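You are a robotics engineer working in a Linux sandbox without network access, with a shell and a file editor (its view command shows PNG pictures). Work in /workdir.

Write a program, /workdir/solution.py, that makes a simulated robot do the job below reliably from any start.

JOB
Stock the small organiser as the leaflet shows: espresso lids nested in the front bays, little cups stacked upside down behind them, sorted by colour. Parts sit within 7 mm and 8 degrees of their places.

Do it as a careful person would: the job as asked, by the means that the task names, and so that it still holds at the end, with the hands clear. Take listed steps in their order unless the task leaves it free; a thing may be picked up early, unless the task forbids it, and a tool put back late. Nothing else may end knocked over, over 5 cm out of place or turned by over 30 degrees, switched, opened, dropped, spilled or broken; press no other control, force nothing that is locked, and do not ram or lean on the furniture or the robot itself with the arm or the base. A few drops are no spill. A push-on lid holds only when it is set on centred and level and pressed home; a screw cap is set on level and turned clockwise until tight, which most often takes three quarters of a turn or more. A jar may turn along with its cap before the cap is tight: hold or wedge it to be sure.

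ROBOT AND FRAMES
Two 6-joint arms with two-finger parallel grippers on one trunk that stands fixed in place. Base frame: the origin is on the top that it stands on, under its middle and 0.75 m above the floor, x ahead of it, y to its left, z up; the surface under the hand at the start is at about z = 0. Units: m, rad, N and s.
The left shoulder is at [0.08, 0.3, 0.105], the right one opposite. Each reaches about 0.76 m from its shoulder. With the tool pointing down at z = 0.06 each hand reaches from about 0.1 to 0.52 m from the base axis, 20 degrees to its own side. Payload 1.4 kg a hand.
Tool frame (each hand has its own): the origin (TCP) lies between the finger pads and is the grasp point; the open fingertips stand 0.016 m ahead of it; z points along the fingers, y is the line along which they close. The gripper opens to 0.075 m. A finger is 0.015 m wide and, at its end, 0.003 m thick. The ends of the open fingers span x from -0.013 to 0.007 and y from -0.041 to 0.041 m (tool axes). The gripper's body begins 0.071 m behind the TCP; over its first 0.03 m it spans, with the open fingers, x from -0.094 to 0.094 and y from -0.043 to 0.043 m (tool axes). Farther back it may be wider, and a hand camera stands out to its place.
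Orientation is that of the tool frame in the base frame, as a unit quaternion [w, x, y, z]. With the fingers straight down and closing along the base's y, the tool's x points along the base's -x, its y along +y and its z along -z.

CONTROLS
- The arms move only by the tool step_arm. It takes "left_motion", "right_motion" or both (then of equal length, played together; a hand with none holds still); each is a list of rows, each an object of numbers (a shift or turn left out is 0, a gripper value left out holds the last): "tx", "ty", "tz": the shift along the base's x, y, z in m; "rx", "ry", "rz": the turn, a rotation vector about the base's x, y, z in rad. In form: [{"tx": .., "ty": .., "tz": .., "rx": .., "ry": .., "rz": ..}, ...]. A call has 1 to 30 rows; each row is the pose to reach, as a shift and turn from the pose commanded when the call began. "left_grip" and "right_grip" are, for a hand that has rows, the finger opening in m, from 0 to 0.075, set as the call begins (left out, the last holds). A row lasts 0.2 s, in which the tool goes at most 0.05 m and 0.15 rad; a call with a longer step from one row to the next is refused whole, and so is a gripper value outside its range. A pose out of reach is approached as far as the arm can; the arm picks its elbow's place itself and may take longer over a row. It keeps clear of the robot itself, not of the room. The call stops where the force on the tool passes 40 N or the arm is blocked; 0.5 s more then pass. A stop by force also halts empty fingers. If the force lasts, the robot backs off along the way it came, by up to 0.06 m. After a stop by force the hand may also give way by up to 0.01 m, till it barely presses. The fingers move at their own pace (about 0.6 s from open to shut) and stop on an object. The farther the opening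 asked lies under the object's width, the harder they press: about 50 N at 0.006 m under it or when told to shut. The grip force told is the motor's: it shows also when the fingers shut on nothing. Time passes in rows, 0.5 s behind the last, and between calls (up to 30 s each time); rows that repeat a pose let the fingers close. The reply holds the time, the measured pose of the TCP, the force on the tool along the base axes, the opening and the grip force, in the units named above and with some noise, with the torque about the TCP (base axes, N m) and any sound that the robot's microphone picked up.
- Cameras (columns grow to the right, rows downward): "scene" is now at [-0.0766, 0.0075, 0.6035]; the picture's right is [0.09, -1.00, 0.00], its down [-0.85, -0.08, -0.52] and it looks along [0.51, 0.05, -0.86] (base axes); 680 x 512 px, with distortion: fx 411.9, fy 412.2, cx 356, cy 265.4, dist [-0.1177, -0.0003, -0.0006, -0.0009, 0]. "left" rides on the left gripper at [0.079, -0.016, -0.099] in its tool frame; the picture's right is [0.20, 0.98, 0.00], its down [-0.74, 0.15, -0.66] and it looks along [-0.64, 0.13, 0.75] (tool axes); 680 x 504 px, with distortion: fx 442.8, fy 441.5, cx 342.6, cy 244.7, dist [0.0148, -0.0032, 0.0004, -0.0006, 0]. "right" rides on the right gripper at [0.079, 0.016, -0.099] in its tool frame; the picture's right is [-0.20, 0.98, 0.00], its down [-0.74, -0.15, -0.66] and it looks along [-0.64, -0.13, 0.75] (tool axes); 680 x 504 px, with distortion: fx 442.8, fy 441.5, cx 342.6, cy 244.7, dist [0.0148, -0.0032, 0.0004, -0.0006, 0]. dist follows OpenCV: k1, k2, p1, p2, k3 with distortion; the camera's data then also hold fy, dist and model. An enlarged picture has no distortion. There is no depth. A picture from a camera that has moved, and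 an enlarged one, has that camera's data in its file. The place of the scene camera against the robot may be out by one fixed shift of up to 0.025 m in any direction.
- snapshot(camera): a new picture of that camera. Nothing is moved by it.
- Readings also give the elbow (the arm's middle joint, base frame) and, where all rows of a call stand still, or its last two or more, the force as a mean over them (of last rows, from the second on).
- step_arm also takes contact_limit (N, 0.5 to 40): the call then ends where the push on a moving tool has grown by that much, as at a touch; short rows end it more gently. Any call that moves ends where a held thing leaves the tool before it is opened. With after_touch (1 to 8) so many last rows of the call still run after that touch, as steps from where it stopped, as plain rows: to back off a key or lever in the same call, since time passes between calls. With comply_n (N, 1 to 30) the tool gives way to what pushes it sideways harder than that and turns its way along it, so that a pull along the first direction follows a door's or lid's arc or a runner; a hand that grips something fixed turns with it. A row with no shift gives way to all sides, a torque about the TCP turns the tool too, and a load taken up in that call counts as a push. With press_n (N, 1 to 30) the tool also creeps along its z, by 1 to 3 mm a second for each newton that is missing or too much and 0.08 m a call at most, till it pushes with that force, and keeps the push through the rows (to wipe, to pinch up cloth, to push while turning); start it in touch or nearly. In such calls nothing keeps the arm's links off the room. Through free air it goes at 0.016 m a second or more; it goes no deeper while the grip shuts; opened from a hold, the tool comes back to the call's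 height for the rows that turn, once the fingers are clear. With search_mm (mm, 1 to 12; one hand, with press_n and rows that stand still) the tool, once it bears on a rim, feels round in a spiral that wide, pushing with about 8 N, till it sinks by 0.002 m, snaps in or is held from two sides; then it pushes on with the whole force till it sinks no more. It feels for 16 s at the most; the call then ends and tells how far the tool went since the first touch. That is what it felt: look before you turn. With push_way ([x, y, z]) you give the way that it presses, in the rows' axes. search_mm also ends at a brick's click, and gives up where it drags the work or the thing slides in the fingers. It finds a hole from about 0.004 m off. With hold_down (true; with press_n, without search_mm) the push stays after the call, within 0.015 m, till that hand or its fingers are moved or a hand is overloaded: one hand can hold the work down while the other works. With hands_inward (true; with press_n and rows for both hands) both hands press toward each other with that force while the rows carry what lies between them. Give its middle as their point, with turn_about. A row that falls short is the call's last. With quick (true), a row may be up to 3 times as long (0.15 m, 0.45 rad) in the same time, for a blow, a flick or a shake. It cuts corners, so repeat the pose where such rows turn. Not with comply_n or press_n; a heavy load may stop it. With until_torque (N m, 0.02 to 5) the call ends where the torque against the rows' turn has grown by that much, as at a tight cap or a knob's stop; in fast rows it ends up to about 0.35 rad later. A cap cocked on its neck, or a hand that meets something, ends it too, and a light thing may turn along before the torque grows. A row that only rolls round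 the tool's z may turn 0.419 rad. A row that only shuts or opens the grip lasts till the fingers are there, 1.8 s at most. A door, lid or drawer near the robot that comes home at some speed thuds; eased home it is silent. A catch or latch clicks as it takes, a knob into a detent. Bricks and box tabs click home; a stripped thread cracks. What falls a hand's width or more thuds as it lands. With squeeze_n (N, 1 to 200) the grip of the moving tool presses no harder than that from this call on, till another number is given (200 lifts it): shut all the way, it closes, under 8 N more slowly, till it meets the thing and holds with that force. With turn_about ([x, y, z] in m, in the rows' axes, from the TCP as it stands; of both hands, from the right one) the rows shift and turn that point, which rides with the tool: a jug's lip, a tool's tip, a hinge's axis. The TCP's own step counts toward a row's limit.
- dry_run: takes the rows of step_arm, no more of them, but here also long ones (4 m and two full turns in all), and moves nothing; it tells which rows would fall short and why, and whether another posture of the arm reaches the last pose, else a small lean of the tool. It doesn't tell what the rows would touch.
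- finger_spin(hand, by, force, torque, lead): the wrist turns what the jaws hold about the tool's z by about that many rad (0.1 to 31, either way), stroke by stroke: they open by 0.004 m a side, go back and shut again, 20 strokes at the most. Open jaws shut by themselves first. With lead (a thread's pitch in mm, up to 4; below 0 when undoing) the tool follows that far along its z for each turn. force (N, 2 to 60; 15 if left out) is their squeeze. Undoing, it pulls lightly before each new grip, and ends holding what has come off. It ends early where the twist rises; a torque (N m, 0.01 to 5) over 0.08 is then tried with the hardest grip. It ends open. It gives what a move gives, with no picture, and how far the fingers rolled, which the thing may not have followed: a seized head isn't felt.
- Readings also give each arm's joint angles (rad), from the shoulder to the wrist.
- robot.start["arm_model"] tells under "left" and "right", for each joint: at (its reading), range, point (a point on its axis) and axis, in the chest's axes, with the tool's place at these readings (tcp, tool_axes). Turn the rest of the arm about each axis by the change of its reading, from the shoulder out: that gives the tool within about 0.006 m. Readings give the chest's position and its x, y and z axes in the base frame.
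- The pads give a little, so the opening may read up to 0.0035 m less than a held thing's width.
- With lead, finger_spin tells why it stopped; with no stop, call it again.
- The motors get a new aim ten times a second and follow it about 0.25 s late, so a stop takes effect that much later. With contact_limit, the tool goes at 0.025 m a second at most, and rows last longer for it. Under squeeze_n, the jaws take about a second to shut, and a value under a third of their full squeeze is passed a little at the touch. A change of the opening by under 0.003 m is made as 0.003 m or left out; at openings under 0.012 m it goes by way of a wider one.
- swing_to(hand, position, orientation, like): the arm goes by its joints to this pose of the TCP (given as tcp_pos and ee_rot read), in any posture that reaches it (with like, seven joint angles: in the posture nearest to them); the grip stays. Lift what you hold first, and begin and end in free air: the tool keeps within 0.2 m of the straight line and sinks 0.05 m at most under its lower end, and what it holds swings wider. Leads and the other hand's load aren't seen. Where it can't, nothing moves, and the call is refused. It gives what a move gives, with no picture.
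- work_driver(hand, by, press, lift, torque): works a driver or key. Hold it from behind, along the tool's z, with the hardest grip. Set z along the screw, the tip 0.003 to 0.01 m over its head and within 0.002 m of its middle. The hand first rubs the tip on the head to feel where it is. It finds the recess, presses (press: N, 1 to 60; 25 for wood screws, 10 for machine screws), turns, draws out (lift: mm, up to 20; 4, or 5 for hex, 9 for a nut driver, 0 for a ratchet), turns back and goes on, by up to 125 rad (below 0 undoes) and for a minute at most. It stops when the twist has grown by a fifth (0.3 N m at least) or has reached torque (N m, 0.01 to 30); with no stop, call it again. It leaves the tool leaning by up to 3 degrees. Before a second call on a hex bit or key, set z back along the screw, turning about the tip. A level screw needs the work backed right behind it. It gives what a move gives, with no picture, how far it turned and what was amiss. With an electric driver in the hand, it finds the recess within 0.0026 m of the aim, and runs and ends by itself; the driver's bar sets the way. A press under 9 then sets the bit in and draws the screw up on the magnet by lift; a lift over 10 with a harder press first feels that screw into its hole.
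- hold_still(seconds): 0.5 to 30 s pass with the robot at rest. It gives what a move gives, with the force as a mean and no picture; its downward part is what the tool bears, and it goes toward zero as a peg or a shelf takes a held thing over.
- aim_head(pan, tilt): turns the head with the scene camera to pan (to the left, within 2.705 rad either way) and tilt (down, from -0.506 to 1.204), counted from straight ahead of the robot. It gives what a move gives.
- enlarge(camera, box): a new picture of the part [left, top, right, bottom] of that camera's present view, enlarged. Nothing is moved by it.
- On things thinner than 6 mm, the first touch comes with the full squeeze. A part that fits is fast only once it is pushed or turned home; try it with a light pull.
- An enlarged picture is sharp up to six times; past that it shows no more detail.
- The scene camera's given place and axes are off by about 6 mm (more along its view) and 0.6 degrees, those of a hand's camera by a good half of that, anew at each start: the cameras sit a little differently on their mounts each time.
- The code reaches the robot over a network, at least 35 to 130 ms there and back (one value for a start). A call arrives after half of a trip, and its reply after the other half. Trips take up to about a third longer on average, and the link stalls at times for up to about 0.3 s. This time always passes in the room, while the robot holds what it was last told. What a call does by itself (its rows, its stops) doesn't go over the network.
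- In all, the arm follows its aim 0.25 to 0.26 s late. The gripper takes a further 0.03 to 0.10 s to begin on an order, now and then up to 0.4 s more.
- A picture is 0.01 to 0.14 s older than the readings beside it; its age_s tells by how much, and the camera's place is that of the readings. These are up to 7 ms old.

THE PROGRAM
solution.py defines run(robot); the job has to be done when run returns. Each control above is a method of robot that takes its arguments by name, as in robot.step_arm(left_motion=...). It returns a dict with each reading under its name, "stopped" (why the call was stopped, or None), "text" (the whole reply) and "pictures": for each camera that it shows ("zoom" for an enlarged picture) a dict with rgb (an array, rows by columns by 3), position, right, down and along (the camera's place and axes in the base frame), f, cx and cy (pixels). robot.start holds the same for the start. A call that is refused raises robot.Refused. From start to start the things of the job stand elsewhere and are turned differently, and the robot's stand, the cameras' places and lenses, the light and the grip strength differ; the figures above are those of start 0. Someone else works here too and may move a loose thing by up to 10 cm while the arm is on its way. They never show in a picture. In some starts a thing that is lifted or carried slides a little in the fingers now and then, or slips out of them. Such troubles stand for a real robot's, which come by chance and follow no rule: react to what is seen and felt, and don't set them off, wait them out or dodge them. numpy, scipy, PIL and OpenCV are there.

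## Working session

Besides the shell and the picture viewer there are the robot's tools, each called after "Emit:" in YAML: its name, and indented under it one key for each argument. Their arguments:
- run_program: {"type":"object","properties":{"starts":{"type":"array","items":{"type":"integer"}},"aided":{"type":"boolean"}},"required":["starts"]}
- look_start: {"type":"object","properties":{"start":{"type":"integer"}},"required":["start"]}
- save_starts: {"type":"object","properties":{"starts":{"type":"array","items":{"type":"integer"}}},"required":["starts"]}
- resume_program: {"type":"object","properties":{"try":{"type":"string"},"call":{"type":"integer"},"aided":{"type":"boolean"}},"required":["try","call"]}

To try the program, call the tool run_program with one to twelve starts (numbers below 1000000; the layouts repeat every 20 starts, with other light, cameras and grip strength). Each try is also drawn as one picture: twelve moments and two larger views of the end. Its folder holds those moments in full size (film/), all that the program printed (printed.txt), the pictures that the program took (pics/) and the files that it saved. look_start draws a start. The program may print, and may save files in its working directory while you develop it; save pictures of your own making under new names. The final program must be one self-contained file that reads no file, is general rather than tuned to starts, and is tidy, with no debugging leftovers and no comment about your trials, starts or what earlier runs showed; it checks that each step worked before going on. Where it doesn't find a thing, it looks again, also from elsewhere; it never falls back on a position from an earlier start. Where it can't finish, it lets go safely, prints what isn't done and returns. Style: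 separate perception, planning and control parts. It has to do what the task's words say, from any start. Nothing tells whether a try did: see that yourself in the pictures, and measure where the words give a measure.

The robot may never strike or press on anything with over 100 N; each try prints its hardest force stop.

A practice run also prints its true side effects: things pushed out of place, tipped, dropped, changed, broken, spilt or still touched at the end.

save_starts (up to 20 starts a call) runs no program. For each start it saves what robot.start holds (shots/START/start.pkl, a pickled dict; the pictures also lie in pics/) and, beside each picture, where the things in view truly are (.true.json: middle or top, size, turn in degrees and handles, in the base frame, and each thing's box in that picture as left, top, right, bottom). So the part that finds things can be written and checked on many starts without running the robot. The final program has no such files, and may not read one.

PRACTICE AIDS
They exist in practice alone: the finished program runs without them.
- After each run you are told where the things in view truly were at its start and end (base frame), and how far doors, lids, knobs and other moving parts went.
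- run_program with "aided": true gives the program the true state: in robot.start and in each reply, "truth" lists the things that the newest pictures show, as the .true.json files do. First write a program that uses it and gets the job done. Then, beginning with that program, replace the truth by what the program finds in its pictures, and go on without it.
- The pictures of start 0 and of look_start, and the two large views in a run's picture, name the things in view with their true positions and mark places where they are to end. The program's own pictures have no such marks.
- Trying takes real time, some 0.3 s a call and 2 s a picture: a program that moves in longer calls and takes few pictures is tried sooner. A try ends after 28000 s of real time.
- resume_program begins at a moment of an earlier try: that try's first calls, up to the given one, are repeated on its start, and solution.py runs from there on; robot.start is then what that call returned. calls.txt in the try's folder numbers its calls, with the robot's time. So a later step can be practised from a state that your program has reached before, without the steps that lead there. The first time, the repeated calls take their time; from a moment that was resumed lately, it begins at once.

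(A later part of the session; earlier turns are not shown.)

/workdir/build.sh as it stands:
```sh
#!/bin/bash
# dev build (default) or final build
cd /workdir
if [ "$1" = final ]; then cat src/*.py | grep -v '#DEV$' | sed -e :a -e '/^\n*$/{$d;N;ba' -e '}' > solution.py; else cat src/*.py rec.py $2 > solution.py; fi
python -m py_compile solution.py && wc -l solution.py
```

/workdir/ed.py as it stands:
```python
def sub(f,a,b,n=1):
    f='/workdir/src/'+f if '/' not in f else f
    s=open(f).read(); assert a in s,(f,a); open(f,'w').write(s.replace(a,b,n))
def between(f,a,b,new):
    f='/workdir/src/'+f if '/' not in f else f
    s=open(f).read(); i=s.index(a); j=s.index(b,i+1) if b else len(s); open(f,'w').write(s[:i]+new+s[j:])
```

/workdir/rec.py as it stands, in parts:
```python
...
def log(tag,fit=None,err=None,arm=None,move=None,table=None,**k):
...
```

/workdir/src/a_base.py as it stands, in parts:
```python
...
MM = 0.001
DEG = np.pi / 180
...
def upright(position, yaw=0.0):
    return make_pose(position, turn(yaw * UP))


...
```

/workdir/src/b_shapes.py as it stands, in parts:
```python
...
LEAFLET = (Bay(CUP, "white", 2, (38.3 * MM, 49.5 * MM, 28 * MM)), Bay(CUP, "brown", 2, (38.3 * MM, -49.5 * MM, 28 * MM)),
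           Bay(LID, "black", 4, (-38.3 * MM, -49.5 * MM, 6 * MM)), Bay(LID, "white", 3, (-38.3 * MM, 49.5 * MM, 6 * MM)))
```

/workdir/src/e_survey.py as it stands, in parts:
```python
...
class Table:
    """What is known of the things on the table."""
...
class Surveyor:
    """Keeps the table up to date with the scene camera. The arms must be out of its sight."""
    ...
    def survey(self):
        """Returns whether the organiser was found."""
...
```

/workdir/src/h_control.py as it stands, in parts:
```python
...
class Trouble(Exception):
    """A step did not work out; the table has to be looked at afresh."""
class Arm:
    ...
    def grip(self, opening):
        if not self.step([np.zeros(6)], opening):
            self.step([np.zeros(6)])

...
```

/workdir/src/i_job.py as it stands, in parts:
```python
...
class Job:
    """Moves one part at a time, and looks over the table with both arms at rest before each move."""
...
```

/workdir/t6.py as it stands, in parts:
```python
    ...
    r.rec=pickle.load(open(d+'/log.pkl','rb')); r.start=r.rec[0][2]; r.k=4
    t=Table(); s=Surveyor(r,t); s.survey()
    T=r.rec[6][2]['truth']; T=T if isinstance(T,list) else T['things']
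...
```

```bash
cd /workdir; export OMP_NUM_THREADS=1; python - <<'EOF'
from ed import *
sub('/workdir/t6.py','t=Table(); s=Surveyor(r,t); s.survey()','t=Table(); s=Surveyor(r,t); s._close_up=lambda w:w; s._check_stack=lambda *a:0; s.survey()')
EOF
ls -d runs/008*; (timeout 560 python t6.py 0 1 2 4 6 > /tmp/p1.txt 2>&1 &  timeout 560 python t6.py 9 11 12 13 3 5 7 8 10 > /tmp/p2.txt 2>&1; wait); cat /tmp/p1.txt /tmp/p2.txt | cut -c1-170 | head -150
```

```text
runs/008_start1
runs/008_start12
runs/008_start13
runs/008_start2
runs/008_start23
runs/008_start29
runs/008_start4
runs/008_start6
runs/008_start1 [array([459.,  -2.]), array([378., 451.])]
  white cup at (0.396, -0.146)   right lean 17 yaw    6 ->   31 BAY         cost   0.6 | known  16  10 clut 120 123 true 181 174 | z 141 rt  19 181 | 2.1s
  white cup at (0.382, 0.276)    left  lean 31 yaw   70 ->  -90 (130,  -55) cost   6.3 | known   9  26 clut 211  37 true   8  64 | z 153 rt  18  16 | 2.5s
  white cup at (0.130, -0.060)   left  lean 17 yaw -120 ->   -4 BAY         cost   0.4 | known  27  14 clut  47 133 true 248 211 | z 165 rt  18 184 | 1.5s
  brown cup at (0.387, 0.179)    left  lean 24 yaw    0 ->  -24 BAY         cost   0.5 | known  13  12 clut 157 109 true  87  87 | z 183 rt  28  95 | 2.4s
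  brown cup at (0.389, -0.238)   right lean 17 yaw  -30 ->   56 BAY         cost   0.2 | known  48  12 clut  95 149 true  90  91 | z 170 rt  14  90 | 1.7s
  black lid at (0.182, 0.179)    left  lean 17 yaw  -83 -> -105 (131,  -58) cost   9.6 | known  26  15 clut  20  35 true  36  72 | z  87 rt  21  98 | 6.2s
  black lid at (0.130, -0.060)   left  lean 17 yaw  -95 ->    1 BAY         cost   6.0 | known  14   1 clut  31  53 true 245 202 | z  87 rt  11 242 | 4.5s
  black lid at (0.175, -0.150)   right lean 17 yaw   -0 ->  -30 (348, -199) cost   9.1 | known  13  12 clut  24  81 true 189 209 | z  57 rt  16 101 | 5.6s
  black lid at (0.350, -0.200)   right lean 17 yaw  -10 ->    1 BAY         cost   4.9 | known  20   1 clut  69  55 true 121 121 | z 102 rt  13 121 | 3.5s
  black lid at (0.281, -0.239)   right lean 17 yaw  -52 ->   90 (130,  -63) cost   6.9 | known  23  19 clut  12  30 true  64 107 | z  72 rt  16  64 | 4.6s
  black lid at (0.130, -0.060)   left  lean 17 yaw  -95 ->    1 BAY         cost   2.6 | known  14   3 clut  31  57 true 245 202 | z  87 rt  11 242 | 2.3s
  black lid at (0.283, 0.274)    left  lean  0 yaw  -98 ->  -90 (130,  120) cost   8.9 | known  16  17 clut 107  16 true  16  15 | z  71 rt  17  16 | 3.5s
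  black lid at (0.130, 0.120)    left  lean 17 yaw -145 ->    1 BAY         cost   2.8 | known  21   5 clut  28  58 true  97  90 | z  87 rt  21 105 | 1.8s
  white lid at (0.289, 0.180)    left  lean 24 yaw  -61 -> -120 (132,  -57) cost  10.0 | known  12  13 clut  76  36 true  13  43 | z 102 rt  17  78 | 6.2s
  white lid at (0.130, -0.060)   left  lean 17 yaw -100 ->    1 BAY         cost   5.9 | known  14   1 clut  32  53 true 243 201 | z  87 rt  21 195 | 3.4s
  white lid at (0.297, -0.146)   right lean 17 yaw   86 ->  -60 (329, -258) cost   9.1 | known  14  42 clut  36  25 true 101  59 | z  42 rt  16  31 | 6.3s
  white lid at (0.330, -0.260)   right lean 17 yaw  -20 ->    1 BAY         cost   5.0 | known  82   1 clut  31  55 true  50  55 | z 147 rt  21  61 | 2.7s
  white lid at (0.170, 0.283)    left  lean 30 yaw  -65 -> -165 (266,  199) cost  20.5 | known  22   6 clut  27  32 true  23  31 | z  57 rt   7  23 | 4.1s
  white lid at (0.270, 0.200)    left  lean 17 yaw  -65 ->    1 BAY         cost   2.8 | known  22   3 clut  69  56 true  22  41 | z 102 rt  21  73 | 1.9s
runs/008_start2 [array([ 520., -120.]), array([437., 358.])]
  white cup at (0.449, -0.240)   right lean 17 yaw    1 ->   25 BAY         cost   0.1 | known  20  12 clut  67 194 true 410 411 | z 141 rt  19 211 | 2.1s
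  white cup at (0.438, 0.182)    left  lean  0 yaw  -85 ->  -75 (150,    0) cost   6.7 | known  17  47 clut 251  58 true  15  15 | z 107 rt  16  15 | 4.1s
  white cup at (0.150, 0.000)    right lean 17 yaw   90 ->   35 BAY         cost   0.1 | known  47  13 clut  59 207 true 155 197 | z 165 rt  23 155 | 1.9s
  brown cup at (0.447, -0.359)   right lean 17 yaw  -67 ->   25 BAY         cost   0.4 | known  53  12 clut  47  95 true 451 412 | z 170 rt  20 292 | 2.3s
  brown cup at (0.441, 0.085)    left  lean 17 yaw  -36 ->  -45 (148,    2) cost   3.3 | known  18  28 clut 258  33 true  46  59 | z 138 rt  18  81 | 5.4s
  brown cup at (0.150, 0.000)    right lean 17 yaw   60 ->   45 BAY         cost   0.1 | known  41  12 clut  52 110 true 147 175 | z 170 rt  14 147 | 1.7s
  black lid at (0.246, 0.089)    left  lean 24 yaw  -71 ->   -0 BAY         cost   8.2 | known  21   1 clut  92  82 true  45  53 | z  87 rt  20  83 | 4.8s
  black lid at (0.237, -0.245)   right lean 17 yaw   52 ->   75 (149,   -2) cost   7.9 | known  23  41 clut  17  40 true 379 413 | z  87 rt  27 155 | 6.7s
  black lid at (0.150, 0.000)    right lean 17 yaw   65 ->   -0 BAY         cost   4.7 | known  34   1 clut  39  99 true 145 178 | z  87 rt  19 145 | 3.8s
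  black lid at (0.331, -0.326)   right lean 17 yaw   70 ->   60 (149,   -2) cost   6.7 | known  34  36 clut  16  40 true 465 505 | z  87 rt  20 146 | 5.0s
  black lid at (0.150, 0.000)    right lean 17 yaw   95 ->   -0 BAY         cost   2.5 | known  39   3 clut  47  99 true 149 192 | z  87 rt  18 149 | 2.6s
  black lid at (0.339, 0.182)    left  lean  0 yaw  -99 ->   60 (250,  100) cost   8.6 | known  16  15 clut 196 137 true  14  14 | z  56 rt  17  16 | 4.5s
  black lid at (0.250, 0.100)    right lean 17 yaw    5 ->   -0 BAY         cost   2.1 | known  18   5 clut  89 101 true  62  77 | z  87 rt  21  75 | 2.5s
  white lid at (0.221, 0.198)    left  lean 17 yaw   62 ->   -0 BAY         cost   7.0 | known  17   1 clut  75 121 true  14  61 | z  87 rt  21  32 | 4.0s
  white lid at (0.344, 0.088)    left  lean 24 yaw  -41 ->   -0 BAY         cost   8.2 | known   5   1 clut 146 109 true  32  48 | z 102 rt  17  74 | 6.9s
  white lid at (0.346, -0.239)   right lean 17 yaw   76 ->   60 (149,   -2) cost   6.3 | known  12  36 clut  18  40 true 381 423 | z 102 rt  19 146 | 4.9s
  white lid at (0.150, 0.000)    right lean 17 yaw  110 ->   -0 BAY         cost   2.7 | known  35   3 clut  39 125 true 139 179 | z  87 rt  18 139 | 2.0s
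runs/008_start4 [array([ 537., -147.]), array([439., 346.])]
  white cup at (0.455, -0.251)   right lean 17 yaw   -0 ->   24 BAY         cost   0.1 | known  14  12 clut 140 133 true 409 409 | z 141 rt  19 211 | 2.2s
  white cup at (0.443, 0.171)    left  lean 38 yaw   61 ->  -90 (150,  -74) cost   8.5 | known  11  46 clut 147  52 true   9  65 | z 122 rt  18  16 | 4.1s
  white cup at (0.150, -0.080)   right lean 17 yaw  105 ->   29 BAY         cost   0.6 | known  35  14 clut  42 147 true 211 252 | z 165 rt  30 204 | 2.1s
  brown cup at (0.440, -0.377)   right lean 17 yaw  -44 ->   24 BAY         cost   0.1 | known  54  12 clut  48 158 true 476 446 | z 170 rt  20 293 | 2.8s
  brown cup at (0.447, 0.074)    left  lean 17 yaw  -40 ->  -45 (168,    2) cost   3.3 | known  14  41 clut 184  54 true  39  57 | z 138 rt  19  80 | 4.9s
  brown cup at (0.170, 0.000)    right lean 17 yaw   60 ->   39 BAY         cost   0.0 | known  58  12 clut  60 164 true 135 162 | z 170 rt  13 135 | 1.9s
  black lid at (0.244, -0.283)   right lean 17 yaw   48 ->   -1 BAY         cost   8.2 | known  33   1 clut   6  57 true 405 437 | z  87 rt  20 293 | 6.1s
  black lid at (0.252, 0.075)    right lean 17 yaw   20 ->  110 (252,   73) cost   8.3 | known  17  22 clut  21  52 true  59  90 | z  42 rt  18  56 | 6.6s
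  black lid at (0.252, 0.075)    right lean 17 yaw   20 ->   -1 BAY         cost   4.8 | known  17   1 clut  21  58 true  59  90 | z  87 rt  21  76 | 3.6s
  black lid at (0.340, -0.343)   right lean 17 yaw   68 ->   45 (208,   58) cost   7.2 | known  37  27 clut  21  28 true 468 508 | z  87 rt  19  74 | 5.4s
  black lid at (0.210, 0.060)    right lean 17 yaw  100 ->   -1 BAY         cost   2.5 | known  34   3 clut  50  60 true  72 115 | z  87 rt  21  92 | 4.0s
  black lid at (0.343, 0.169)    left  lean  0 yaw  -84 -> -165 (170,    0) cost   8.5 | known  26  23 clut 108  20 true  27  14 | z  56 rt  16  16 | 5.0s
  black lid at (0.170, 0.000)    right lean 17 yaw  125 ->   -1 BAY         cost   2.0 | known  36   5 clut  41  62 true 121 157 | z  87 rt  19 121 | 2.0s
  white lid at (0.236, 0.170)    left  lean 17 yaw   49 ->   -1 BAY         cost   6.5 | known  29   1 clut  27  57 true  28  75 | z  87 rt  18  33 | 4.1s
  white lid at (0.349, 0.075)    left  lean 24 yaw  -40 ->   -1 BAY         cost   7.1 | known   6   1 clut  64  58 true  33  48 | z 102 rt  21  73 | 3.8s
  white lid at (0.356, -0.251)   right lean 17 yaw   71 ->   45 (208,   78) cost   6.2 | known  14  39 clut  29  41 true 378 418 | z 102 rt  18  63 | 5.2s
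  white lid at (0.210, 0.080)    right lean 17 yaw  100 ->   -1 BAY         cost   2.6 | known  47   3 clut  65  60 true  52 104 | z  87 rt  14  72 | 2.0s
runs/008_start6 [array([477., -10.]), array([397., 384.])]
  white cup at (0.412, -0.243)   right lean 17 yaw   -2 ->   25 BAY         cost   0.1 | known  14  12 clut  62  62 true 438 436 | z 141 rt  20 211 | 2.5s
  white cup at (0.399, 0.208)    left  lean  0 yaw  -85 ->  -60 (130,    0) cost   5.9 | known  16  33 clut  86  22 true  16  14 | z 122 rt  18  16 | 4.3s
  white cup at (0.130, 0.000)    right lean 17 yaw  100 ->   30 BAY         cost   0.1 | known  27  14 clut  20  75 true 172 214 | z 165 rt  27 172 | 1.7s
  brown cup at (0.449, -0.322)   right lean 17 yaw  -59 ->   25 BAY         cost   0.4 | known  36  12 clut  81 121 true 443 406 | z 170 rt  18 292 | 2.0s
  brown cup at (0.404, 0.112)    left  lean 17 yaw    9 -> -105 (131,    3) cost   3.5 | known  20  25 clut  43  18 true  77  83 | z 138 rt  17  79 | 3.3s
  brown cup at (0.130, 0.000)    right lean 17 yaw  105 ->   15 BAY         cost   0.2 | known  24  14 clut  22 135 true 168 210 | z 170 rt  20 168 | 1.6s
  black lid at (0.208, 0.114)    right lean 17 yaw   60 ->   45 (207,  112) cost   9.9 | known  17  13 clut  43  39 true  57 101 | z  42 rt  19  60 | 7.3s
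  black lid at (0.208, 0.114)    left  lean 17 yaw  -85 ->    0 BAY         cost   6.4 | known  22   1 clut  18  53 true  28  70 | z  87 rt  21  98 | 6.5s
  black lid at (0.349, -0.320)   right lean 17 yaw  -69 ->   60 (209,  118) cost   9.5 | known  36  21 clut  27  48 true 437 397 | z 147 rt  26  63 | 8.2s
  black lid at (0.210, 0.120)    left  lean 17 yaw -115 ->    0 BAY         cost   5.7 | known  17   1 clut  49  55 true  26  63 | z  87 rt  20  80 | 4.8s
  black lid at (0.300, 0.207)    left  lean  0 yaw  -74 ->   -0 (210,  120) cost  10.0 | known  21  12 clut  68  17 true  24   7 | z  56 rt  16  16 | 6.9s
  black lid at (0.210, 0.120)    left  lean 17 yaw  -80 ->    0 BAY         cost   3.0 | known  20   3 clut  21  56 true  30  64 | z  87 rt  21  95 | 3.8s
  black lid at (0.187, -0.249)   right lean 10 yaw  105 ->   35 (351, -299) cost  10.5 | known  10  19 clut  11  43 true 370 379 | z  57 rt  22 370 | 5.7s
  black lid at (0.350, -0.300)   right lean 17 yaw  -25 ->    0 BAY         cost   1.8 | known  29   5 clut  55  58 true 467 449 | z 102 rt  21 294 | 2.7s
  white lid at (0.204, 0.215)    left  lean 17 yaw   41 ->    0 BAY         cost   6.7 | known  23   1 clut  54  53 true  23  72 | z  87 rt  19  24 | 5.2s
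  white lid at (0.306, 0.113)    left  lean 24 yaw  -40 ->    0 BAY         cost   8.5 | known   5   1 clut  36  50 true  33  48 | z 102 rt  17  73 | 8.0s
  white lid at (0.312, -0.213)   right lean 17 yaw   95 ->   35 (268,  139) cost   8.3 | known  12  27 clut  44  34 true 388 431 | z 147 rt  24  37 | 6.3s
  white lid at (0.270, 0.140)    right lean 17 yaw   65 ->    0 BAY         cost   3.5 | known  31   3 clut  31  56 true  31  91 | z 102 rt  21  72 | 2.4s
runs/008_start12 [array([493.,  41.]), array([414., 470.])]
  white cup at (0.431, -0.133)   right lean 24 yaw    4 ->   31 BAY         cost   1.2 | known  20  10 clut 110 109 true 171 172 | z 141 rt  19 175 | 2.0s
  white cup at (0.418, 0.294)    left  lean 31 yaw   70 ->  -75 (129,  -15) cost   6.2 | known   9  18 clut  78  40 true   7  63 | z 138 rt  17  15 | 4.0s
  white cup at (0.130, -0.020)   left  lean 17 yaw -110 ->   -9 BAY         cost   0.2 | known  28  14 clut  36 116 true 221 181 | z 165 rt  17 173 | 1.5s
  brown cup at (0.422, 0.197)    left  lean 24 yaw    0 ->  -24 BAY         cost   0.5 | known  17  12 clut  72 112 true  86  86 | z 183 rt  28  95 | 2.2s
  brown cup at (0.513, -0.244)   right lean 17 yaw  -54 ->   76 BAY         cost   1.3 | known  19  10 clut 100 149 true 112 113 | z 170 rt  16 112 | 1.3s
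  black lid at (0.227, 0.199)    left  lean 17 yaw  -70 ->    1 BAY         cost   6.2 | known  19   1 clut  27  53 true  53  63 | z  87 rt  20  96 | 4.6s
  black lid at (0.322, -0.220)   right lean 17 yaw  -50 ->  105 (131,  -22) cost   8.6 | known  27  17 clut  20  21 true  60 102 | z  87 rt  14  60 | 6.1s
  black lid at (0.130, -0.020)   left  lean 17 yaw -100 ->    1 BAY         cost   4.9 | known  25   1 clut  22  55 true 221 179 | z  87 rt  21 221 | 3.4s
  black lid at (0.209, -0.159)   right lean 17 yaw  136 ->   60 (349, -242) cost   7.3 | known  26  35 clut  21  27 true 114  73 | z  42 rt  20  24 | 4.9s
  black lid at (0.350, -0.240)   right lean 17 yaw  -20 ->    1 BAY         cost   2.7 | known  35   3 clut  27  57 true  47  58 | z 102 rt  21  50 | 2.4s
  black lid at (0.318, 0.293)    left  lean  0 yaw  -84 ->  -45 (130,   80) cost   7.9 | known  26  18 clut  80  16 true  26  14 | z  71 rt  17  15 | 3.8s
  black lid at (0.130, 0.080)    left  lean 17 yaw -115 ->    1 BAY         cost   2.1 | known  12   5 clut  17  59 true 123 102 | z  87 rt  12 123 | 1.8s
  white lid at (0.324, 0.199)    left  lean 17 yaw  -75 -> -120 (131,  -18) cost   9.5 | known  13  19 clut  23  18 true  16  55 | z 102 rt  16  88 | 6.1s
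  white lid at (0.130, -0.020)   left  lean 17 yaw  -85 ->    1 BAY         cost   5.9 | known  21   1 clut  20  54 true 223 180 | z  87 rt  21 195 | 3.5s
  white lid at (0.322, -0.128)   right lean 17 yaw   86 ->   60 (129,  -22) cost   8.7 | known  14  22 clut  33  21 true 102  61 | z 102 rt  19 102 | 5.6s
  white lid at (0.130, -0.020)   right lean 17 yaw  100 ->    1 BAY         cost   5.0 | known  18   1 clut  18  56 true 275 238 | z  87 rt  18 192 | 2.6s
  white lid at (0.202, 0.306)    left  lean 17 yaw   71 ->  -75 (129,  -18) cost   6.7 | known  14  21 clut  43  17 true  14  59 | z  72 rt  18  30 | 4.5s
  white lid at (0.130, -0.020)   left  lean 17 yaw -115 ->    1 BAY         cost   2.7 | known  20   3 clut  18  57 true 223 184 | z  87 rt  20 185 | 1.9s
runs/008_start13 [array([513.,   1.]), array([441., 471.])]
  white cup at (0.450, -0.126)   right lean 17 yaw   60 ->   60 (149,   -3) cost   3.3 | known  16  42 clut 108  50 true 103  73 | z 138 rt  18 103 | 3.9s
  white cup at (0.150, 0.000)    left  lean 17 yaw  -50 ->  -25 BAY         cost   0.1 | known  36  12 clut  34  92 true 217 215 | z 141 rt  20 156 | 2.1s
  white cup at (0.555, 0.294)    left  lean 38 yaw   65 ->  -90 (150,    6) cost  14.9 | known   4  50 clut 125  53 true   3  60 | z 167 rt  20  31 | 4.1s
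  white cup at (0.150, 0.000)    left  lean 17 yaw -110 ->   -5 BAY         cost   0.3 | known  40  14 clut  52 105 true 204 164 | z 165 rt  22 169 | 2.0s
  brown cup at (0.446, 0.199)    left  lean 24 yaw   -1 ->  -25 BAY         cost   0.6 | known  13  12 clut  65 119 true  87  86 | z 183 rt  28  96 | 3.1s
  brown cup at (0.432, -0.257)   right lean 17 yaw  -39 ->   55 BAY         cost   0.7 | known  52  12 clut  50 163 true  41  57 | z 170 rt  14  41 | 2.6s
  black lid at (0.250, 0.203)    left  lean 17 yaw  -71 ->   -0 BAY         cost   9.5 | known  20   1 clut  12  57 true  49  63 | z  87 rt  21  96 | 7.3s
  black lid at (0.333, -0.217)   right lean 17 yaw  -43 ->   95 (150,   -3) cost   8.6 | known  19  46 clut  16  34 true  60 101 | z  72 rt  17  60 | 8.8s
  black lid at (0.150, 0.000)    left  lean 17 yaw -100 ->   -0 BAY         cost   4.9 | known  41   1 clut  34  59 true 204 162 | z  87 rt  18 204 | 4.6s
  black lid at (0.226, -0.148)   right lean 10 yaw   52 ->   -0 BAY         cost   5.9 | known  28   1 clut  45  61 true 198 189 | z  87 rt  20 198 | 2.7s
  black lid at (0.343, 0.295)    left  lean  0 yaw  -84 ->  -45 (150,    0) cost   7.7 | known  26  24 clut  72  24 true  25  14 | z  86 rt  17  16 | 4.3s
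  black lid at (0.150, 0.000)    left  lean 17 yaw -115 ->   -0 BAY         cost   2.0 | known  30   5 clut  36  62 true 206 167 | z  87 rt  18 206 | 1.9s
  white lid at (0.348, 0.201)    left  lean 17 yaw  -76 -> -105 (151,    2) cost   9.4 | known  13  42 clut  20  37 true  17  56 | z 102 rt  21  86 | 7.3s
  white lid at (0.150, 0.000)    left  lean 17 yaw  -70 ->   -0 BAY         cost   5.8 | known  37   1 clut  35  57 true 204 172 | z  87 rt  20 194 | 6.0s
  white lid at (0.348, -0.126)   right lean 17 yaw   76 ->   60 (149,   -2) cost   8.7 | known  12  40 clut  29  36 true 105  70 | z 102 rt  22 105 | 7.8s
  white lid at (0.150, 0.000)    right lean 17 yaw  115 ->   -0 BAY         cost   5.4 | known  30   1 clut  26  59 true 249 249 | z  87 rt  18 184 | 3.1s
  white lid at (0.229, 0.304)    left  lean 20 yaw  -41 -> -165 (167,  139) cost  11.8 | known  17  23 clut  18  23 true  14  27 | z  42 rt  15  14 | 4.9s
  white lid at (0.170, 0.140)    left  lean 17 yaw  -95 ->   -0 BAY         cost   2.7 | known  27   3 clut  51  61 true  77  94 | z  87 rt  21  86 | 2.0s
```

```bash
cd /workdir; cat > /tmp/x_fault.py <<'EOF'


# ---- fault injection (practice only)
import dataclasses as _dc
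_stock, _let, _desc = Job.stock, Job.let_go, Arm.descend
FAULTS = {}
def stock(self, move):
    bay = move.target.bay
    self.true_site = move.target
    f = FAULTS.pop((LEAFLET.index(bay), len(self.table.stocked[bay])), None)
    if f: log('INJECT', f=f)
    if f == 'drop': self.arms[move.hand].dropit = True
    elif f: move.target = _dc.replace(move.target, pose=move.target.pose @ upright((f[0] * MM, f[1] * MM, 0), f[2] * DEG))
    _stock(self, move)
def let_go(self, arm, site): _let(self, arm, self.true_site if site.bay else site)
def descend(self, goal):
    if getattr(self, 'dropit', False):
        self.dropit = False
        self.grip(70 * MM)
        raise Trouble('injected drop')
    _desc(self, goal)
Job.stock, Job.let_go, Arm.descend = stock, let_go, descend
_run2 = run
def run(robot):
    FAULTS.clear()
    if int(robot.start['left_tcp_pos'][0] * 1e4) % 2:
        FAULTS.update({(0, 0): (0, 0, 13), (1, 1): (0, 0, -13), (2, 0): (0, 0, -13), (2, 2): (0, 0, 12), (3, 1): 'drop', (3, 2): (0, 0, -12)})
    else:
        FAULTS.update({(0, 1): (0, 0, 13), (1, 0): (0, 9, 0), (2, 1): (0, 0, 13), (2, 3): (0, 0, -12), (3, 0): (0, -8, 0), (2, 0): 'drop'})
    _run2(robot)
EOF
./build.sh dev /tmp/x_fault.py
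```

```text
1934 solution.py
```

Emit:
run_program:
  starts: [63,65,67,68]
  aided: true

```text
start 63: the program ran to its end; ended at 1142 s after 796 calls; force stops 0; side effects: none; picture: runs/018_start63/film.png
truly, at the start (base frame, m): small organiser middle [0.332, 0.025, 0.033], turned -90.0 degrees; little paper cup middle [0.447, -0.138, 0.031], turned -115.0 degrees; little paper cup middle [0.437, 0.283, 0.031], turned -45.0 degrees; little paper cup middle [0.445, 0.182, 0.031], turned -69.0 degrees; little paper cup middle [0.45, -0.261, 0.031], turned -2.0 degrees; espresso lid middle [0.223, -0.168, 0.008], turned -36.0 degrees; espresso lid middle [0.327, -0.231, 0.008], turned 26.0 degrees; espresso lid middle [0.339, 0.283, 0.008], turned 116.0 degrees; espresso lid middle [0.247, 0.19, 0.008], turned -161.0 degrees; espresso lid middle [0.345, 0.189, 0.008], turned -130.0 degrees; espresso lid middle [0.244, 0.285, 0.008], turned -47.0 degrees; espresso lid middle [0.349, -0.138, 0.008], turned 36.0 degrees; cup lid middle [0.346, 0.387, 0.041], turned 120.0 degrees; cup lid middle [0.346, 0.387, 0.035], turned 30.0 degrees; paper cup middle [0.39, -0.42, 0.065], turned -70.0 degrees; paper cup middle [0.526, 0.388, 0.157], turned 157.0 degrees
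truly, at the end (base frame, m): small organiser middle [0.332, 0.025, 0.033], turned -90.0 degrees; little paper cup middle [0.367, 0.075, 0.059], turned -92.0 degrees; little paper cup middle [0.368, 0.075, 0.071], turned -92.0 degrees; little paper cup middle [0.369, -0.026, 0.071], turned -88.0 degrees; little paper cup middle [0.369, -0.026, 0.059], turned 92.0 degrees; espresso lid middle [0.293, -0.024, 0.024], turned -90.0 degrees; espresso lid middle [0.293, -0.024, 0.019], turned -91.0 degrees; espresso lid middle [0.293, -0.024, 0.029], turned -90.0 degrees; espresso lid middle [0.293, -0.024, 0.014], turned -91.0 degrees; espresso lid middle [0.293, 0.075, 0.019], turned -90.0 degrees; espresso lid middle [0.293, 0.075, 0.014], turned -90.0 degrees; espresso lid middle [0.294, 0.075, 0.024], turned -90.0 degrees; teaspoon middle [0.155, -0.5, 0.007], turned -82.0 degrees; sponge middle [0.035, -0.47, 0.016]; mug middle [0.235, -0.595, 0.048], turned -110.0 degrees; cup lid middle [0.265, -0.45, 0.009], turned -60.0 degrees
The white cup at (0.367, 0.068) does not sit well.
The brown cup at (0.366, -0.030) does not sit well.
The black lid at (0.287, -0.031) does not sit well.
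Trying again, because the black lid is not in the hand.
The black lid at (0.287, -0.036) does not sit well.
Trying again, because injected drop.
Drawing back again, because the white lid is not in the hand.
The white lid at (0.291, 0.068) does not sit well.
Trying again, because the right arm stopped: stopped in row 3 (right hand): the held thing left the tool; the commanded pose is now the measured one.
Drawing back again, because the white lid is not in the hand.
The white lid at (0.289, 0.070) does not sit well.

start 65: the program ran to its end; ended at 940 s after 638 calls; force stops 0; side effects: none; picture: runs/018_start65/film.png
truly, at the start (base frame, m): small organiser middle [0.332, 0.025, 0.033], turned -90.0 degrees; little paper cup middle [0.447, -0.138, 0.031], turned -115.0 degrees; little paper cup middle [0.437, 0.283, 0.031], turned -45.0 degrees; little paper cup middle [0.442, 0.187, 0.031], turned -65.0 degrees; little paper cup middle [0.483, -0.247, 0.031], turned -21.0 degrees; espresso lid middle [0.249, -0.143, 0.008], turned -67.0 degrees; espresso lid middle [0.381, -0.241, 0.008], turned 37.0 degrees; espresso lid middle [0.339, 0.283, 0.008], turned 116.0 degrees; espresso lid middle [0.247, 0.19, 0.008], turned -161.0 degrees; espresso lid middle [0.345, 0.189, 0.008], turned -130.0 degrees; espresso lid middle [0.235, 0.296, 0.008], turned -42.0 degrees; espresso lid middle [0.349, -0.138, 0.008], turned 36.0 degrees; cup lid middle [0.346, 0.387, 0.041], turned 120.0 degrees; cup lid middle [0.346, 0.387, 0.035], turned 30.0 degrees; paper cup middle [0.39, -0.42, 0.065], turned -70.0 degrees; paper cup middle [0.526, 0.388, 0.157], turned 157.0 degrees
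truly, at the end (base frame, m): small organiser middle [0.332, 0.023, 0.033], turned -89.0 degrees; little paper cup middle [0.369, 0.075, 0.059], turned -91.0 degrees; little paper cup middle [0.369, 0.075, 0.071], turned -91.0 degrees; little paper cup middle [0.367, -0.029, 0.059], turned -92.0 degrees; little paper cup middle [0.367, -0.029, 0.071], turned 88.0 degrees; espresso lid middle [0.295, -0.029, 0.014], turned -90.0 degrees; espresso lid middle [0.294, -0.029, 0.024], turned -90.0 degrees; espresso lid middle [0.295, -0.026, 0.031], turned -90.0 degrees; espresso lid middle [0.294, -0.029, 0.019], turned -90.0 degrees; espresso lid middle [0.293, 0.071, 0.019], turned -90.0 degrees; espresso lid middle [0.293, 0.072, 0.014], turned -90.0 degrees; espresso lid middle [0.293, 0.071, 0.024], turned -90.0 degrees; teaspoon middle [0.155, -0.5, 0.007], turned -82.0 degrees; sponge middle [0.035, -0.47, 0.016]; mug middle [0.235, -0.595, 0.048], turned -110.0 degrees; cup lid middle [0.265, -0.45, 0.009], turned -60.0 degrees
The white cup at (0.379, 0.080) does not sit well.
The brown cup at (0.376, -0.009) does not sit well.
Trying again, because injected drop.
Drawing back again, because the black lid is not in the hand.
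The black lid at (0.301, -0.020) does not sit well.
The black lid at (0.301, -0.021) does not sit well.

start 67: the program ran to its end; ended at 1144 s after 771 calls; force stops 0; side effects: none; picture: runs/018_start67/film.png
truly, at the start (base frame, m): small organiser middle [0.332, 0.025, 0.033], turned -90.0 degrees; little paper cup middle [0.447, -0.138, 0.031], turned -115.0 degrees; little paper cup middle [0.437, 0.283, 0.031], turned -45.0 degrees; little paper cup middle [0.442, 0.187, 0.031], turned -65.0 degrees; little paper cup middle [0.466, -0.232, 0.031], turned 14.0 degrees; espresso lid middle [0.237, -0.137, 0.008], turned -64.0 degrees; espresso lid middle [0.359, -0.27, 0.008], turned 18.0 degrees; espresso lid middle [0.339, 0.283, 0.008], turned 116.0 degrees; espresso lid middle [0.247, 0.19, 0.008], turned -161.0 degrees; espresso lid middle [0.345, 0.189, 0.008], turned -130.0 degrees; espresso lid middle [0.235, 0.296, 0.008], turned -59.0 degrees; espresso lid middle [0.349, -0.138, 0.008], turned 36.0 degrees; cup lid middle [0.346, 0.387, 0.041], turned 120.0 degrees; cup lid middle [0.346, 0.387, 0.035], turned 30.0 degrees; paper cup middle [0.39, -0.42, 0.065], turned -70.0 degrees; paper cup middle [0.526, 0.388, 0.157], turned 157.0 degrees
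truly, at the end (base frame, m): small organiser middle [0.331, 0.024, 0.033], turned -90.0 degrees; little paper cup middle [0.37, 0.074, 0.059], turned -89.0 degrees; little paper cup middle [0.37, 0.074, 0.071], turned 91.0 degrees; little paper cup middle [0.371, -0.029, 0.071], turned -89.0 degrees; little paper cup middle [0.371, -0.029, 0.059], turned 91.0 degrees; espresso lid middle [0.293, -0.025, 0.014], turned -91.0 degrees; espresso lid middle [0.293, -0.025, 0.019], turned -89.0 degrees; espresso lid middle [0.293, -0.025, 0.029], turned -89.0 degrees; espresso lid middle [0.293, -0.025, 0.024], turned -89.0 degrees; espresso lid middle [0.295, 0.074, 0.014], turned -90.0 degrees; espresso lid middle [0.295, 0.074, 0.024], turned -90.0 degrees; espresso lid middle [0.294, 0.074, 0.019], turned -90.0 degrees; sponge middle [0.035, -0.47, 0.016]; teaspoon middle [0.155, -0.5, 0.007], turned -82.0 degrees; mug middle [0.235, -0.595, 0.048], turned -110.0 degrees; cup lid middle [0.265, -0.45, 0.009], turned -60.0 degrees
The white cup at (0.384, 0.084) does not sit well.
The brown cup at (0.382, -0.014) does not sit well.
The black lid at (0.308, -0.011) does not sit well.
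Trying again, because the black lid is not in the hand.
The black lid at (0.309, -0.010) does not sit well.
The black lid at (0.306, -0.014) does not sit well.
Trying again, because the black lid is not in the hand.
Trying again, because injected drop.
Drawing back again, because the white lid is not in the hand.
The white lid at (0.307, 0.084) does not sit well.

start 68: the program ran to its end; ended at 1123 s after 720 calls; force stops 0; side effects: none; picture: runs/018_start68/film.png
truly, at the start (base frame, m): small organiser middle [0.282, 0.025, 0.033], turned -90.0 degrees; little paper cup middle [0.403, -0.143, 0.031], turned -106.0 degrees; little paper cup middle [0.387, 0.283, 0.031], turned -45.0 degrees; little paper cup middle [0.392, 0.187, 0.031], turned -65.0 degrees; little paper cup middle [0.393, -0.245, 0.031], turned -12.0 degrees; espresso lid middle [0.199, -0.139, 0.008], turned -50.0 degrees; espresso lid middle [0.282, -0.23, 0.008], turned 33.0 degrees; espresso lid middle [0.289, 0.283, 0.008], turned 116.0 degrees; espresso lid middle [0.183, 0.191, 0.008], turned -164.0 degrees; espresso lid middle [0.295, 0.189, 0.008], turned -130.0 degrees; espresso lid middle [0.173, 0.297, 0.008], turned -50.0 degrees; espresso lid middle [0.299, -0.138, 0.008], turned 36.0 degrees; paper cup middle [0.34, -0.42, 0.065], turned -70.0 degrees; paper cup middle [0.476, 0.387, 0.173], turned 112.0 degrees; cup lid middle [0.296, 0.387, 0.041], turned 120.0 degrees; cup lid middle [0.215, -0.325, 0.009], turned 10.0 degrees
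truly, at the end (base frame, m): small organiser middle [0.282, 0.023, 0.033], turned -89.0 degrees; little paper cup middle [0.318, 0.073, 0.059], turned -87.0 degrees; little paper cup middle [0.318, 0.073, 0.071], turned -87.0 degrees; little paper cup middle [0.318, -0.027, 0.059], turned -91.0 degrees; little paper cup middle [0.318, -0.026, 0.071], turned 89.0 degrees; espresso lid middle [0.244, -0.024, 0.014], turned -89.0 degrees; espresso lid middle [0.244, -0.025, 0.024], turned -89.0 degrees; espresso lid middle [0.243, -0.026, 0.03], turned -89.0 degrees; espresso lid middle [0.244, -0.025, 0.019], turned -89.0 degrees; espresso lid middle [0.243, 0.072, 0.019], turned -89.0 degrees; espresso lid middle [0.242, 0.073, 0.024], turned -90.0 degrees; espresso lid middle [0.243, 0.072, 0.014], turned -89.0 degrees; teaspoon middle [0.105, -0.5, 0.007], turned -82.0 degrees; cup lid middle [0.215, -0.45, 0.009], turned -60.0 degrees; mug middle [0.185, -0.595, 0.048], turned -110.0 degrees; cup lid middle [0.296, 0.387, 0.041], turned 120.0 degrees
Trying again, because the white cup at (0.372, 0.280) is turned otherwise than it seemed.
Trying again, because the white cup at (0.372, 0.280) is turned otherwise than it seemed.
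Trying again, because the left arm does not get to where it should.
The brown cup at (0.304, -0.016) does not sit well.
Trying again, because injected drop.
Drawing back again, because the black lid is not in the hand.
The black lid at (0.226, -0.025) does not sit well.
Trying again, because the black lid is not in the hand.
The black lid at (0.227, -0.025) does not sit well.
```

```bash
cd /workdir; grep -n "INJECT\|!!\|SLID\|judge\|STOP" runs/018_start65/dev.txt | cut -c1-150; awk '/INJECT.*-12/{f=1} f' runs/018_start65/dev.txt | grep -v "TRUE cup\| top \| bay .*cup" | cut -c1-170 | head -110
```

```text
24:39 t72 STOP gap 48.3/0.8 Fz -0.9 {'stop': 'stopped in row 1 (right hand): the held thing left the tool; the commanded pose is now the measured one'
38:59 t98 judge {'dev': np.float64(0.25)}
49:69 t117 STOP gap 48.3/1.2 Fz -0.3 {'stop': 'stopped in row 1 (left hand): the held thing left the tool; the commanded pose is now the measured one'
68:95 t158 STOP gap 48.3/1.5 Fz 0.2 {'stop': 'stopped in row 1 (left hand): the held thing left the tool; the commanded pose is now the measured one'}
71:98 t161 INJECT {'f': (0, 0, 13)}
83:113 t182 judge {'dev': np.float64(1.63)}
84:113 t182 !! The white cup at (0.379, 0.080) does not sit well.
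98:125 t202 STOP gap 48.0/0.9 Fz -0.4 {'stop': 'stopped in row 5 (left hand): the held thing left the tool; the commanded pose is now the measured one
111:143 t221 judge {'dev': np.float64(0.37)}
122:152 t239 STOP gap 48.3/1.4 Fz -0.1 {'stop': 'stopped in row 1 (left hand): the held thing left the tool; the commanded pose is now the measured on
125:155 t241 INJECT {'f': (0, 9, 0)}
139:172 t264 judge {'dev': np.float64(1.62)}
140:172 t264 !! The brown cup at (0.376, -0.009) does not sit well.
154:185 t283 STOP gap 48.3/1.0 Fz -2.8 {'stop': 'stopped in row 1 (right hand): the held thing left the tool; the commanded pose is now the measured o
169:203 t304 judge {'dev': np.float64(0.33)}
181:214 t322 STOP gap 48.3/1.5 Fz -0.1 {'stop': 'stopped in row 1 (right hand): the held thing left the tool; the commanded pose is now the measured o
197:233 t346 judge {'dev': np.float64(0.68)}
212:245 t365 INJECT {'f': 'drop'}
217:252 t374 !! Trying again, because injected drop.
219:254 t375 !! Drawing back again, because the black lid is not in the hand.
226:281 t400 judge {'dev': np.float64(0.25)}
242:293 t425 INJECT {'f': (0, 0, 13)}
258:311 t446 judge {'dev': np.float64(1.63)}
259:311 t446 !! The black lid at (0.301, -0.020) does not sit well.
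319:365 t531 judge {'dev': np.float64(0.18)}
350:393 t575 judge {'dev': np.float64(0.13)}
410:445 t658 judge {'dev': np.float64(0.14)}
457:481 t716 INJECT {'f': (0, 0, -12)}
473:497 t736 judge {'dev': np.float64(1.5)}
474:497 t736 !! The black lid at (0.301, -0.021) does not sit well.
510:527 t773 judge {'dev': np.float64(0.22)}
529:539 t795 INJECT {'f': (0, -8, 0)}
548:556 t816 judge {'dev': np.float64(0.12)}
585:584 t859 judge {'dev': np.float64(0.24)}
659:638 t940 judge {'dev': np.float64(0.28)}
481 t716 INJECT {'f': (0, 0, -12)}
483 t720 held s0.69 v0.89 [-0.2  0.4 -0.7  0.2  0.9  0.1] gap 64.3/20.9 Fz -0.7 mark None
483 t720 locate s0.78 v0.29 [ 1.1 -1.4  0.8 -0.2 -0.3  0.3] {'again': False}
486 t723 held s0.68 v0.89 [ 0.2 -0.1 -0.1 -0.1 -0.   0. ] gap 64.3/20.8 Fz 0.2 mark None
486 t723 locate s0.79 v0.25 [-0.4 -0.  -0.4 -0.1  0.1 -0.1] {'again': True}
487 t724 down [ -0.9   1.  -21.1   0.2  -0.2  -0.1] gap 64.3/20.8 Fz -0.6
488 t725 down [-0.3  0.6 -6.5 -0.1  0.1 -0.1] gap 64.3/21.0 Fz -0.6
489 t726 down [ 0.5 -0.5 -0.8 -0.2  0.2 -0. ] gap 64.3/20.8 Fz 0.6
490 t726 held s0.52 v0.89 [ 1.5 -1.  -1.   0.9 -0.6 -1. ] gap 64.3/20.8 Fz 0.6 mark -1
491 t727 open gap 68.5/0.1 Fz -0.2
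497 t736 insp s0.74 v1.00 [-0.4 -0.9  0.1  0.  -0.   0.4]
497 t736 bay s0.89 v1.00 [-1.8 -0.9 -0.1 -0.1  0.7 -0. ] mark -12 {'part': 'black lid at (0.303, -0.020)', 'anyhow': False}
497 t736 judge {'dev': np.float64(1.5)}
497 t736 !! The black lid at (0.301, -0.021) does not sit well.
497 t736 survey org [341.3  29.8] -0.0 loose 4 all True 
      TRUE lid [ 1.3 -0.5] z 6 yaw 0 tilt 0 
      TRUE lid [-0.7 -0.5] z 16 yaw 1 tilt 2 
      TRUE lid [-0.7 -0.5] z 21 yaw -11 tilt 2 
      TRUE lid [ 0.3 -0.5] z 11 yaw 1 tilt 0
497 t736 MOVE black lid at (0.301, -0.021) right lean 24 yaw -7 -> 5 BAY cost 5.3
500 t746 locate s0.79 v1.00 [ 0.1  0.1 -1.5  0.2  0.3  0. ] {'again': False}
500 t746 mark mark 1
504 t749 locate s0.76 v1.00 [ 1.4 -1.2  0.4  0.1  0.2  0. ] {'again': True}
504 t749 mark mark 0
505 t750 down [ -0.6  -2.1 -25.3  -0.4   0.4   0. ] gap 67.8/0.0 Fz 0.4
506 t751 down [-0.3 -0.1 -7.  -0.1 -0.3  0.1] gap 67.8/0.0 Fz 1.8
507 t752 down [ 1.   0.1 -1.  -0.2 -0.3 -0.1] gap 67.8/0.2 Fz -0.5
508 t753 grip [ 0.9  1.2 -1.   0.  -0.3  0.2] gap 64.3/20.8 Fz 0.8
510 t755 held s0.73 v0.90 [-0.1 -1.5  0.3 -1.1 -1.5  0. ] gap 64.3/21.1 Fz -0.6 mark 0
512 t757 held s0.75 v0.90 [-0.3 -0.   0.2  0.   0.1 -1. ] gap 64.3/20.9 Fz 0.8 mark -1
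512 t757 locate s0.78 v0.36 [-1.2  0.2  0.7 -0.2 -0.1  0.6] {'again': False}
515 t759 held s0.74 v0.90 [ 0.5 -0.1 -0.4 -0.2 -0.2 -0.1] gap 64.3/21.1 Fz 0.3 mark 0
515 t759 locate s0.80 v0.23 [ 1.  -1.2 -0.6  0.3  0.1 -0.2] {'again': True}
516 t760 down [  0.2   0.3 -20.9   0.1   0.1  -0.1] gap 64.3/21.1 Fz 0.5
517 t761 down [-1.1 -0.3 -7.7 -0.1 -0.   0. ] gap 64.3/21.0 Fz 0.3
518 t762 down [-1.8 -0.8 -5.3 -0.1  0.1 -0.1] gap 64.3/21.1 Fz 5.5
519 t763 down+ [-2.5 -1.7 -2.3 -0.4  1.  -0. ] gap 64.0/20.7 Fz 4.9
520 t763 held? s0.41 v0.91 gap 64.0/20.7 Fz 4.9
521 t764 open gap 68.2/0.1 Fz 0.9
527 t773 insp s0.74 v1.00 [-0.4 -0.9  0.1  0.  -0.   0.4]
527 t773 bay s0.53 v1.00 [ 1.  -0.9 -0.1 -1.8  1.8  0. ] mark None {'part': 'black lid at (0.303, -0.020)', 'anyhow': False}
527 t773 judge {'dev': np.float64(0.22)}
527 t773 survey org [341.3  29.8] -0.0 loose 3 all True 
      TRUE lid [ 0.3 -2.5] z 6 yaw 0 tilt 0 
      TRUE lid [-0.7 -3.5] z 16 yaw 0 tilt 0 
      TRUE lid [2.3 1.5] z 15 yaw 0 tilt 11 
      TRUE lid [ 0.3 -2.5] z 11 yaw 1 tilt 0
527 t773 MOVE white lid at (0.244, 0.300) left lean 17 yaw 48 -> -0 BAY cost 6.2
530 t787 locate s0.72 v1.00 [ 1.9  1.9 -1.  -0.1 -1.8  0.1] {'again': False}
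530 t787 mark mark 1
533 t789 locate s0.66 v1.00 [-0.4 -1.5  0.5  0.1 -0.2  0. ] {'again': True}
533 t789 mark mark -1
534 t791 down [-0.4  1.1 -8.6  0.2  0.   0.1] gap 74.9/0.0 Fz 1.3
535 t792 down [-1.3  0.8 -0.6  0.1  0.1  0.2] gap 74.9/0.0 Fz 1.9
537 t794 grip [-0.1  0.2 -0.4 -0.  -0.3  0.1] gap 64.3/21.0 Fz 3.5
539 t795 held s0.80 v0.86 [ 0.   0.1  0.   0.3 -0.1 -0. ] gap 64.3/20.8 Fz -0.7 mark 0
539 t795 INJECT {'f': (0, -8, 0)}
541 t799 held s0.88 v0.86 [-0.2 -0.   0.1  0.2  0.1 -0.1] gap 64.3/20.7 Fz -0.4 mark 0
541 t799 locate s0.81 v0.36 [-1.  -1.2  0.7 -0.1  0.1  0.1] {'again': False}
544 t801 held s0.85 v0.86 [ 0.1 -0.  -0.1 -0.  -0.  -0.1] gap 64.3/20.4 Fz 0.0 mark 0
544 t801 locate s0.81 v0.27 [ 0.7  1.2 -0.1 -0.   0.   0.2] {'again': True}
545 t803 down [ -1.1   0.6 -19.5   0.4  -0.3  -0.1] gap 64.3/21.0 Fz 0.5
546 t804 down [ 0.3 -0.4 -9.2  0.1 -0.1  0.1] gap 64.3/20.5 Fz 0.6
547 t805 down [ 0.5 -0.3 -3.   0.1 -0.2  0.1] gap 64.3/21.2 Fz 1.3
548 t806 down+ [ 0.3 -1.6 -0.2 -0.4  0.2 -0.1] gap 64.3/20.7 Fz 1.6
549 t806 held s0.61 v0.86 [-0.1 -0.1  0.2  0.6  1.  -1.1] gap 64.3/20.7 Fz 1.6 mark -1
550 t807 open gap 68.5/0.1 Fz 0.5
556 t816 insp s0.73 v1.00 [-0.3 -2.3  0.1  0.  -0.   0.5]
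556 t816 bay s0.82 v1.00 [-0.4 -0.3  0.3  0.4 -1.   0. ] mark -1 {'part': 'white lid at (0.303, 0.079)', 'anyhow': False}
556 t816 bay s0.55 v1.00 [-0.9 -0.3 -0.2 -0.5  1.9  0. ] mark None {'part': 'black lid at (0.304, -0.020)', 'anyhow': False}
556 t816 judge {'dev': np.float64(0.12)}
556 t816 survey org [341.3  29.8] -0.0 loose 2 all True 
      TRUE lid [ 0.4 -1.8] z 6 yaw -1 tilt 0 
      TRUE lid [-0.6 -1.8] z 16 yaw -1 tilt 0 
      TRUE lid [0.5 1.2] z 16 yaw -1 tilt 9 
      TRUE lid [-0.6 -1.8] z 11 yaw -1 tilt 0 
      TRUE lid [0.2 0.2] z 6 yaw -1 tilt 0
556 t816 MOVE white lid at (0.354, 0.194) left lean 24 yaw -41 -> -0 BAY cost 8.0
558 t831 locate s0.65 v1.00 [ 1.  -0.1 -0.8  0.1 -0.3 -0. ] {'again': False}
558 t831 mark mark 1
561 t833 locate s0.65 v1.00 [ 0.2 -2.2 -0.2  0.1 -0.   0. ] {'again': True}
561 t833 mark mark 0
562 t835 down [ -2.7   0.1 -10.5   0.3   0.2  -0. ] gap 74.9/0.0 Fz 0.1
563 t836 down [ 1.2  0.2 -1.2  0.1 -0.3  0.1] gap 74.9/0.1 Fz 3.8
565 t838 grip [-0.4 -0.  -1.5 -0.2  0.3  0.1] gap 64.3/21.7 Fz 4.1
567 t839 held s0.80 v0.88 [ 0.9 -0.   0.5  0.2 -0.4 -0. ] gap 64.3/21.8 Fz 0.0 mark None
569 t843 held s0.84 v0.87 [-0.8 -0.   0.5  0.2  0.1 -0.1] gap 64.3/21.4 Fz 1.5 mark 0
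569 t843 locate s0.79 v0.36 [-1.3 -2.6  0.6 -0.2  0.3  0.3] {'again': False}
573 t846 held s0.82 v0.87 [-0.   0.   0.   0.1  0.1 -0.1] gap 64.3/21.6 Fz 0.6 mark 0
573 t846 locate s0.78 v0.26 [-0.4 -0.1  1.2 -0.7  0.1 -0.1] {'again': True}
574 t847 down [ -1.4   1.  -25.2   0.5   0.2  -0.1] gap 64.3/21.9 Fz 0.1
575 t849 down [ 1.7  0.2 -6.9 -0.   0.1  0.2] gap 64.3/21.3 Fz 0.5
576 t850 down [-0.   1.4  0.2  0.1  0.2 -0. ] gap 64.3/21.4 Fz 0.7
577 t850 held s0.64 v0.88 [-0.6 -0.1  0.2  0.  -0.2 -0. ] gap 64.3/21.4 Fz 0.7 mark 0
578 t851 open gap 68.2/0.0 Fz 0.3
584 t859 insp s0.73 v1.00 [-0.3 -2.3  0.1  0.  -0.   0.5]
584 t859 bay s0.82 v1.00 [-1.2 -0.7  0.2  0.3 -1.  -0. ] mark 0 {'part': 'white lid at (0.303, 0.079)', 'anyhow': False}
584 t859 bay s0.55 v1.00 [-0.9 -0.3 -0.2 -0.6  1.7  0. ] mark None {'part': 'black lid at (0.304, -0.020)', 'anyhow': False}
584 t859 judge {'dev': np.float64(0.24)}
584 t859 survey org [341.3  29.8] -0.0 loose 1 all True 
      TRUE lid [ 0.4 -1.8] z 6 yaw -1 tilt 0 
      TRUE lid [-0.6 -1.8] z 16 yaw -1 tilt 0 
      TRUE lid [0.5 1.2] z 16 yaw -1 tilt 9 
      TRUE lid [-0.6 -1.8] z 11 yaw -1 tilt 0 
      TRUE lid [ 0.1 -0.8] z 11 yaw -1 tilt 0 
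      TRUE lid [0.2 0.2] z 6 yaw -1 tilt 0
584 t859 MOVE white lid at (0.358, -0.133) right lean 17 yaw 86 -> 60 [150. -20.] cost 6.3
587 t873 locate s0.74 v1.00 [ 0.6  1.3 -1.5 -0.2 -1.7  0. ] {'again': False}
587 t873 mark mark 0
590 t875 locate s0.62 v1.00 [-1.   0.6  0.8  0.2 -0.3  0. ] {'again': True}
```

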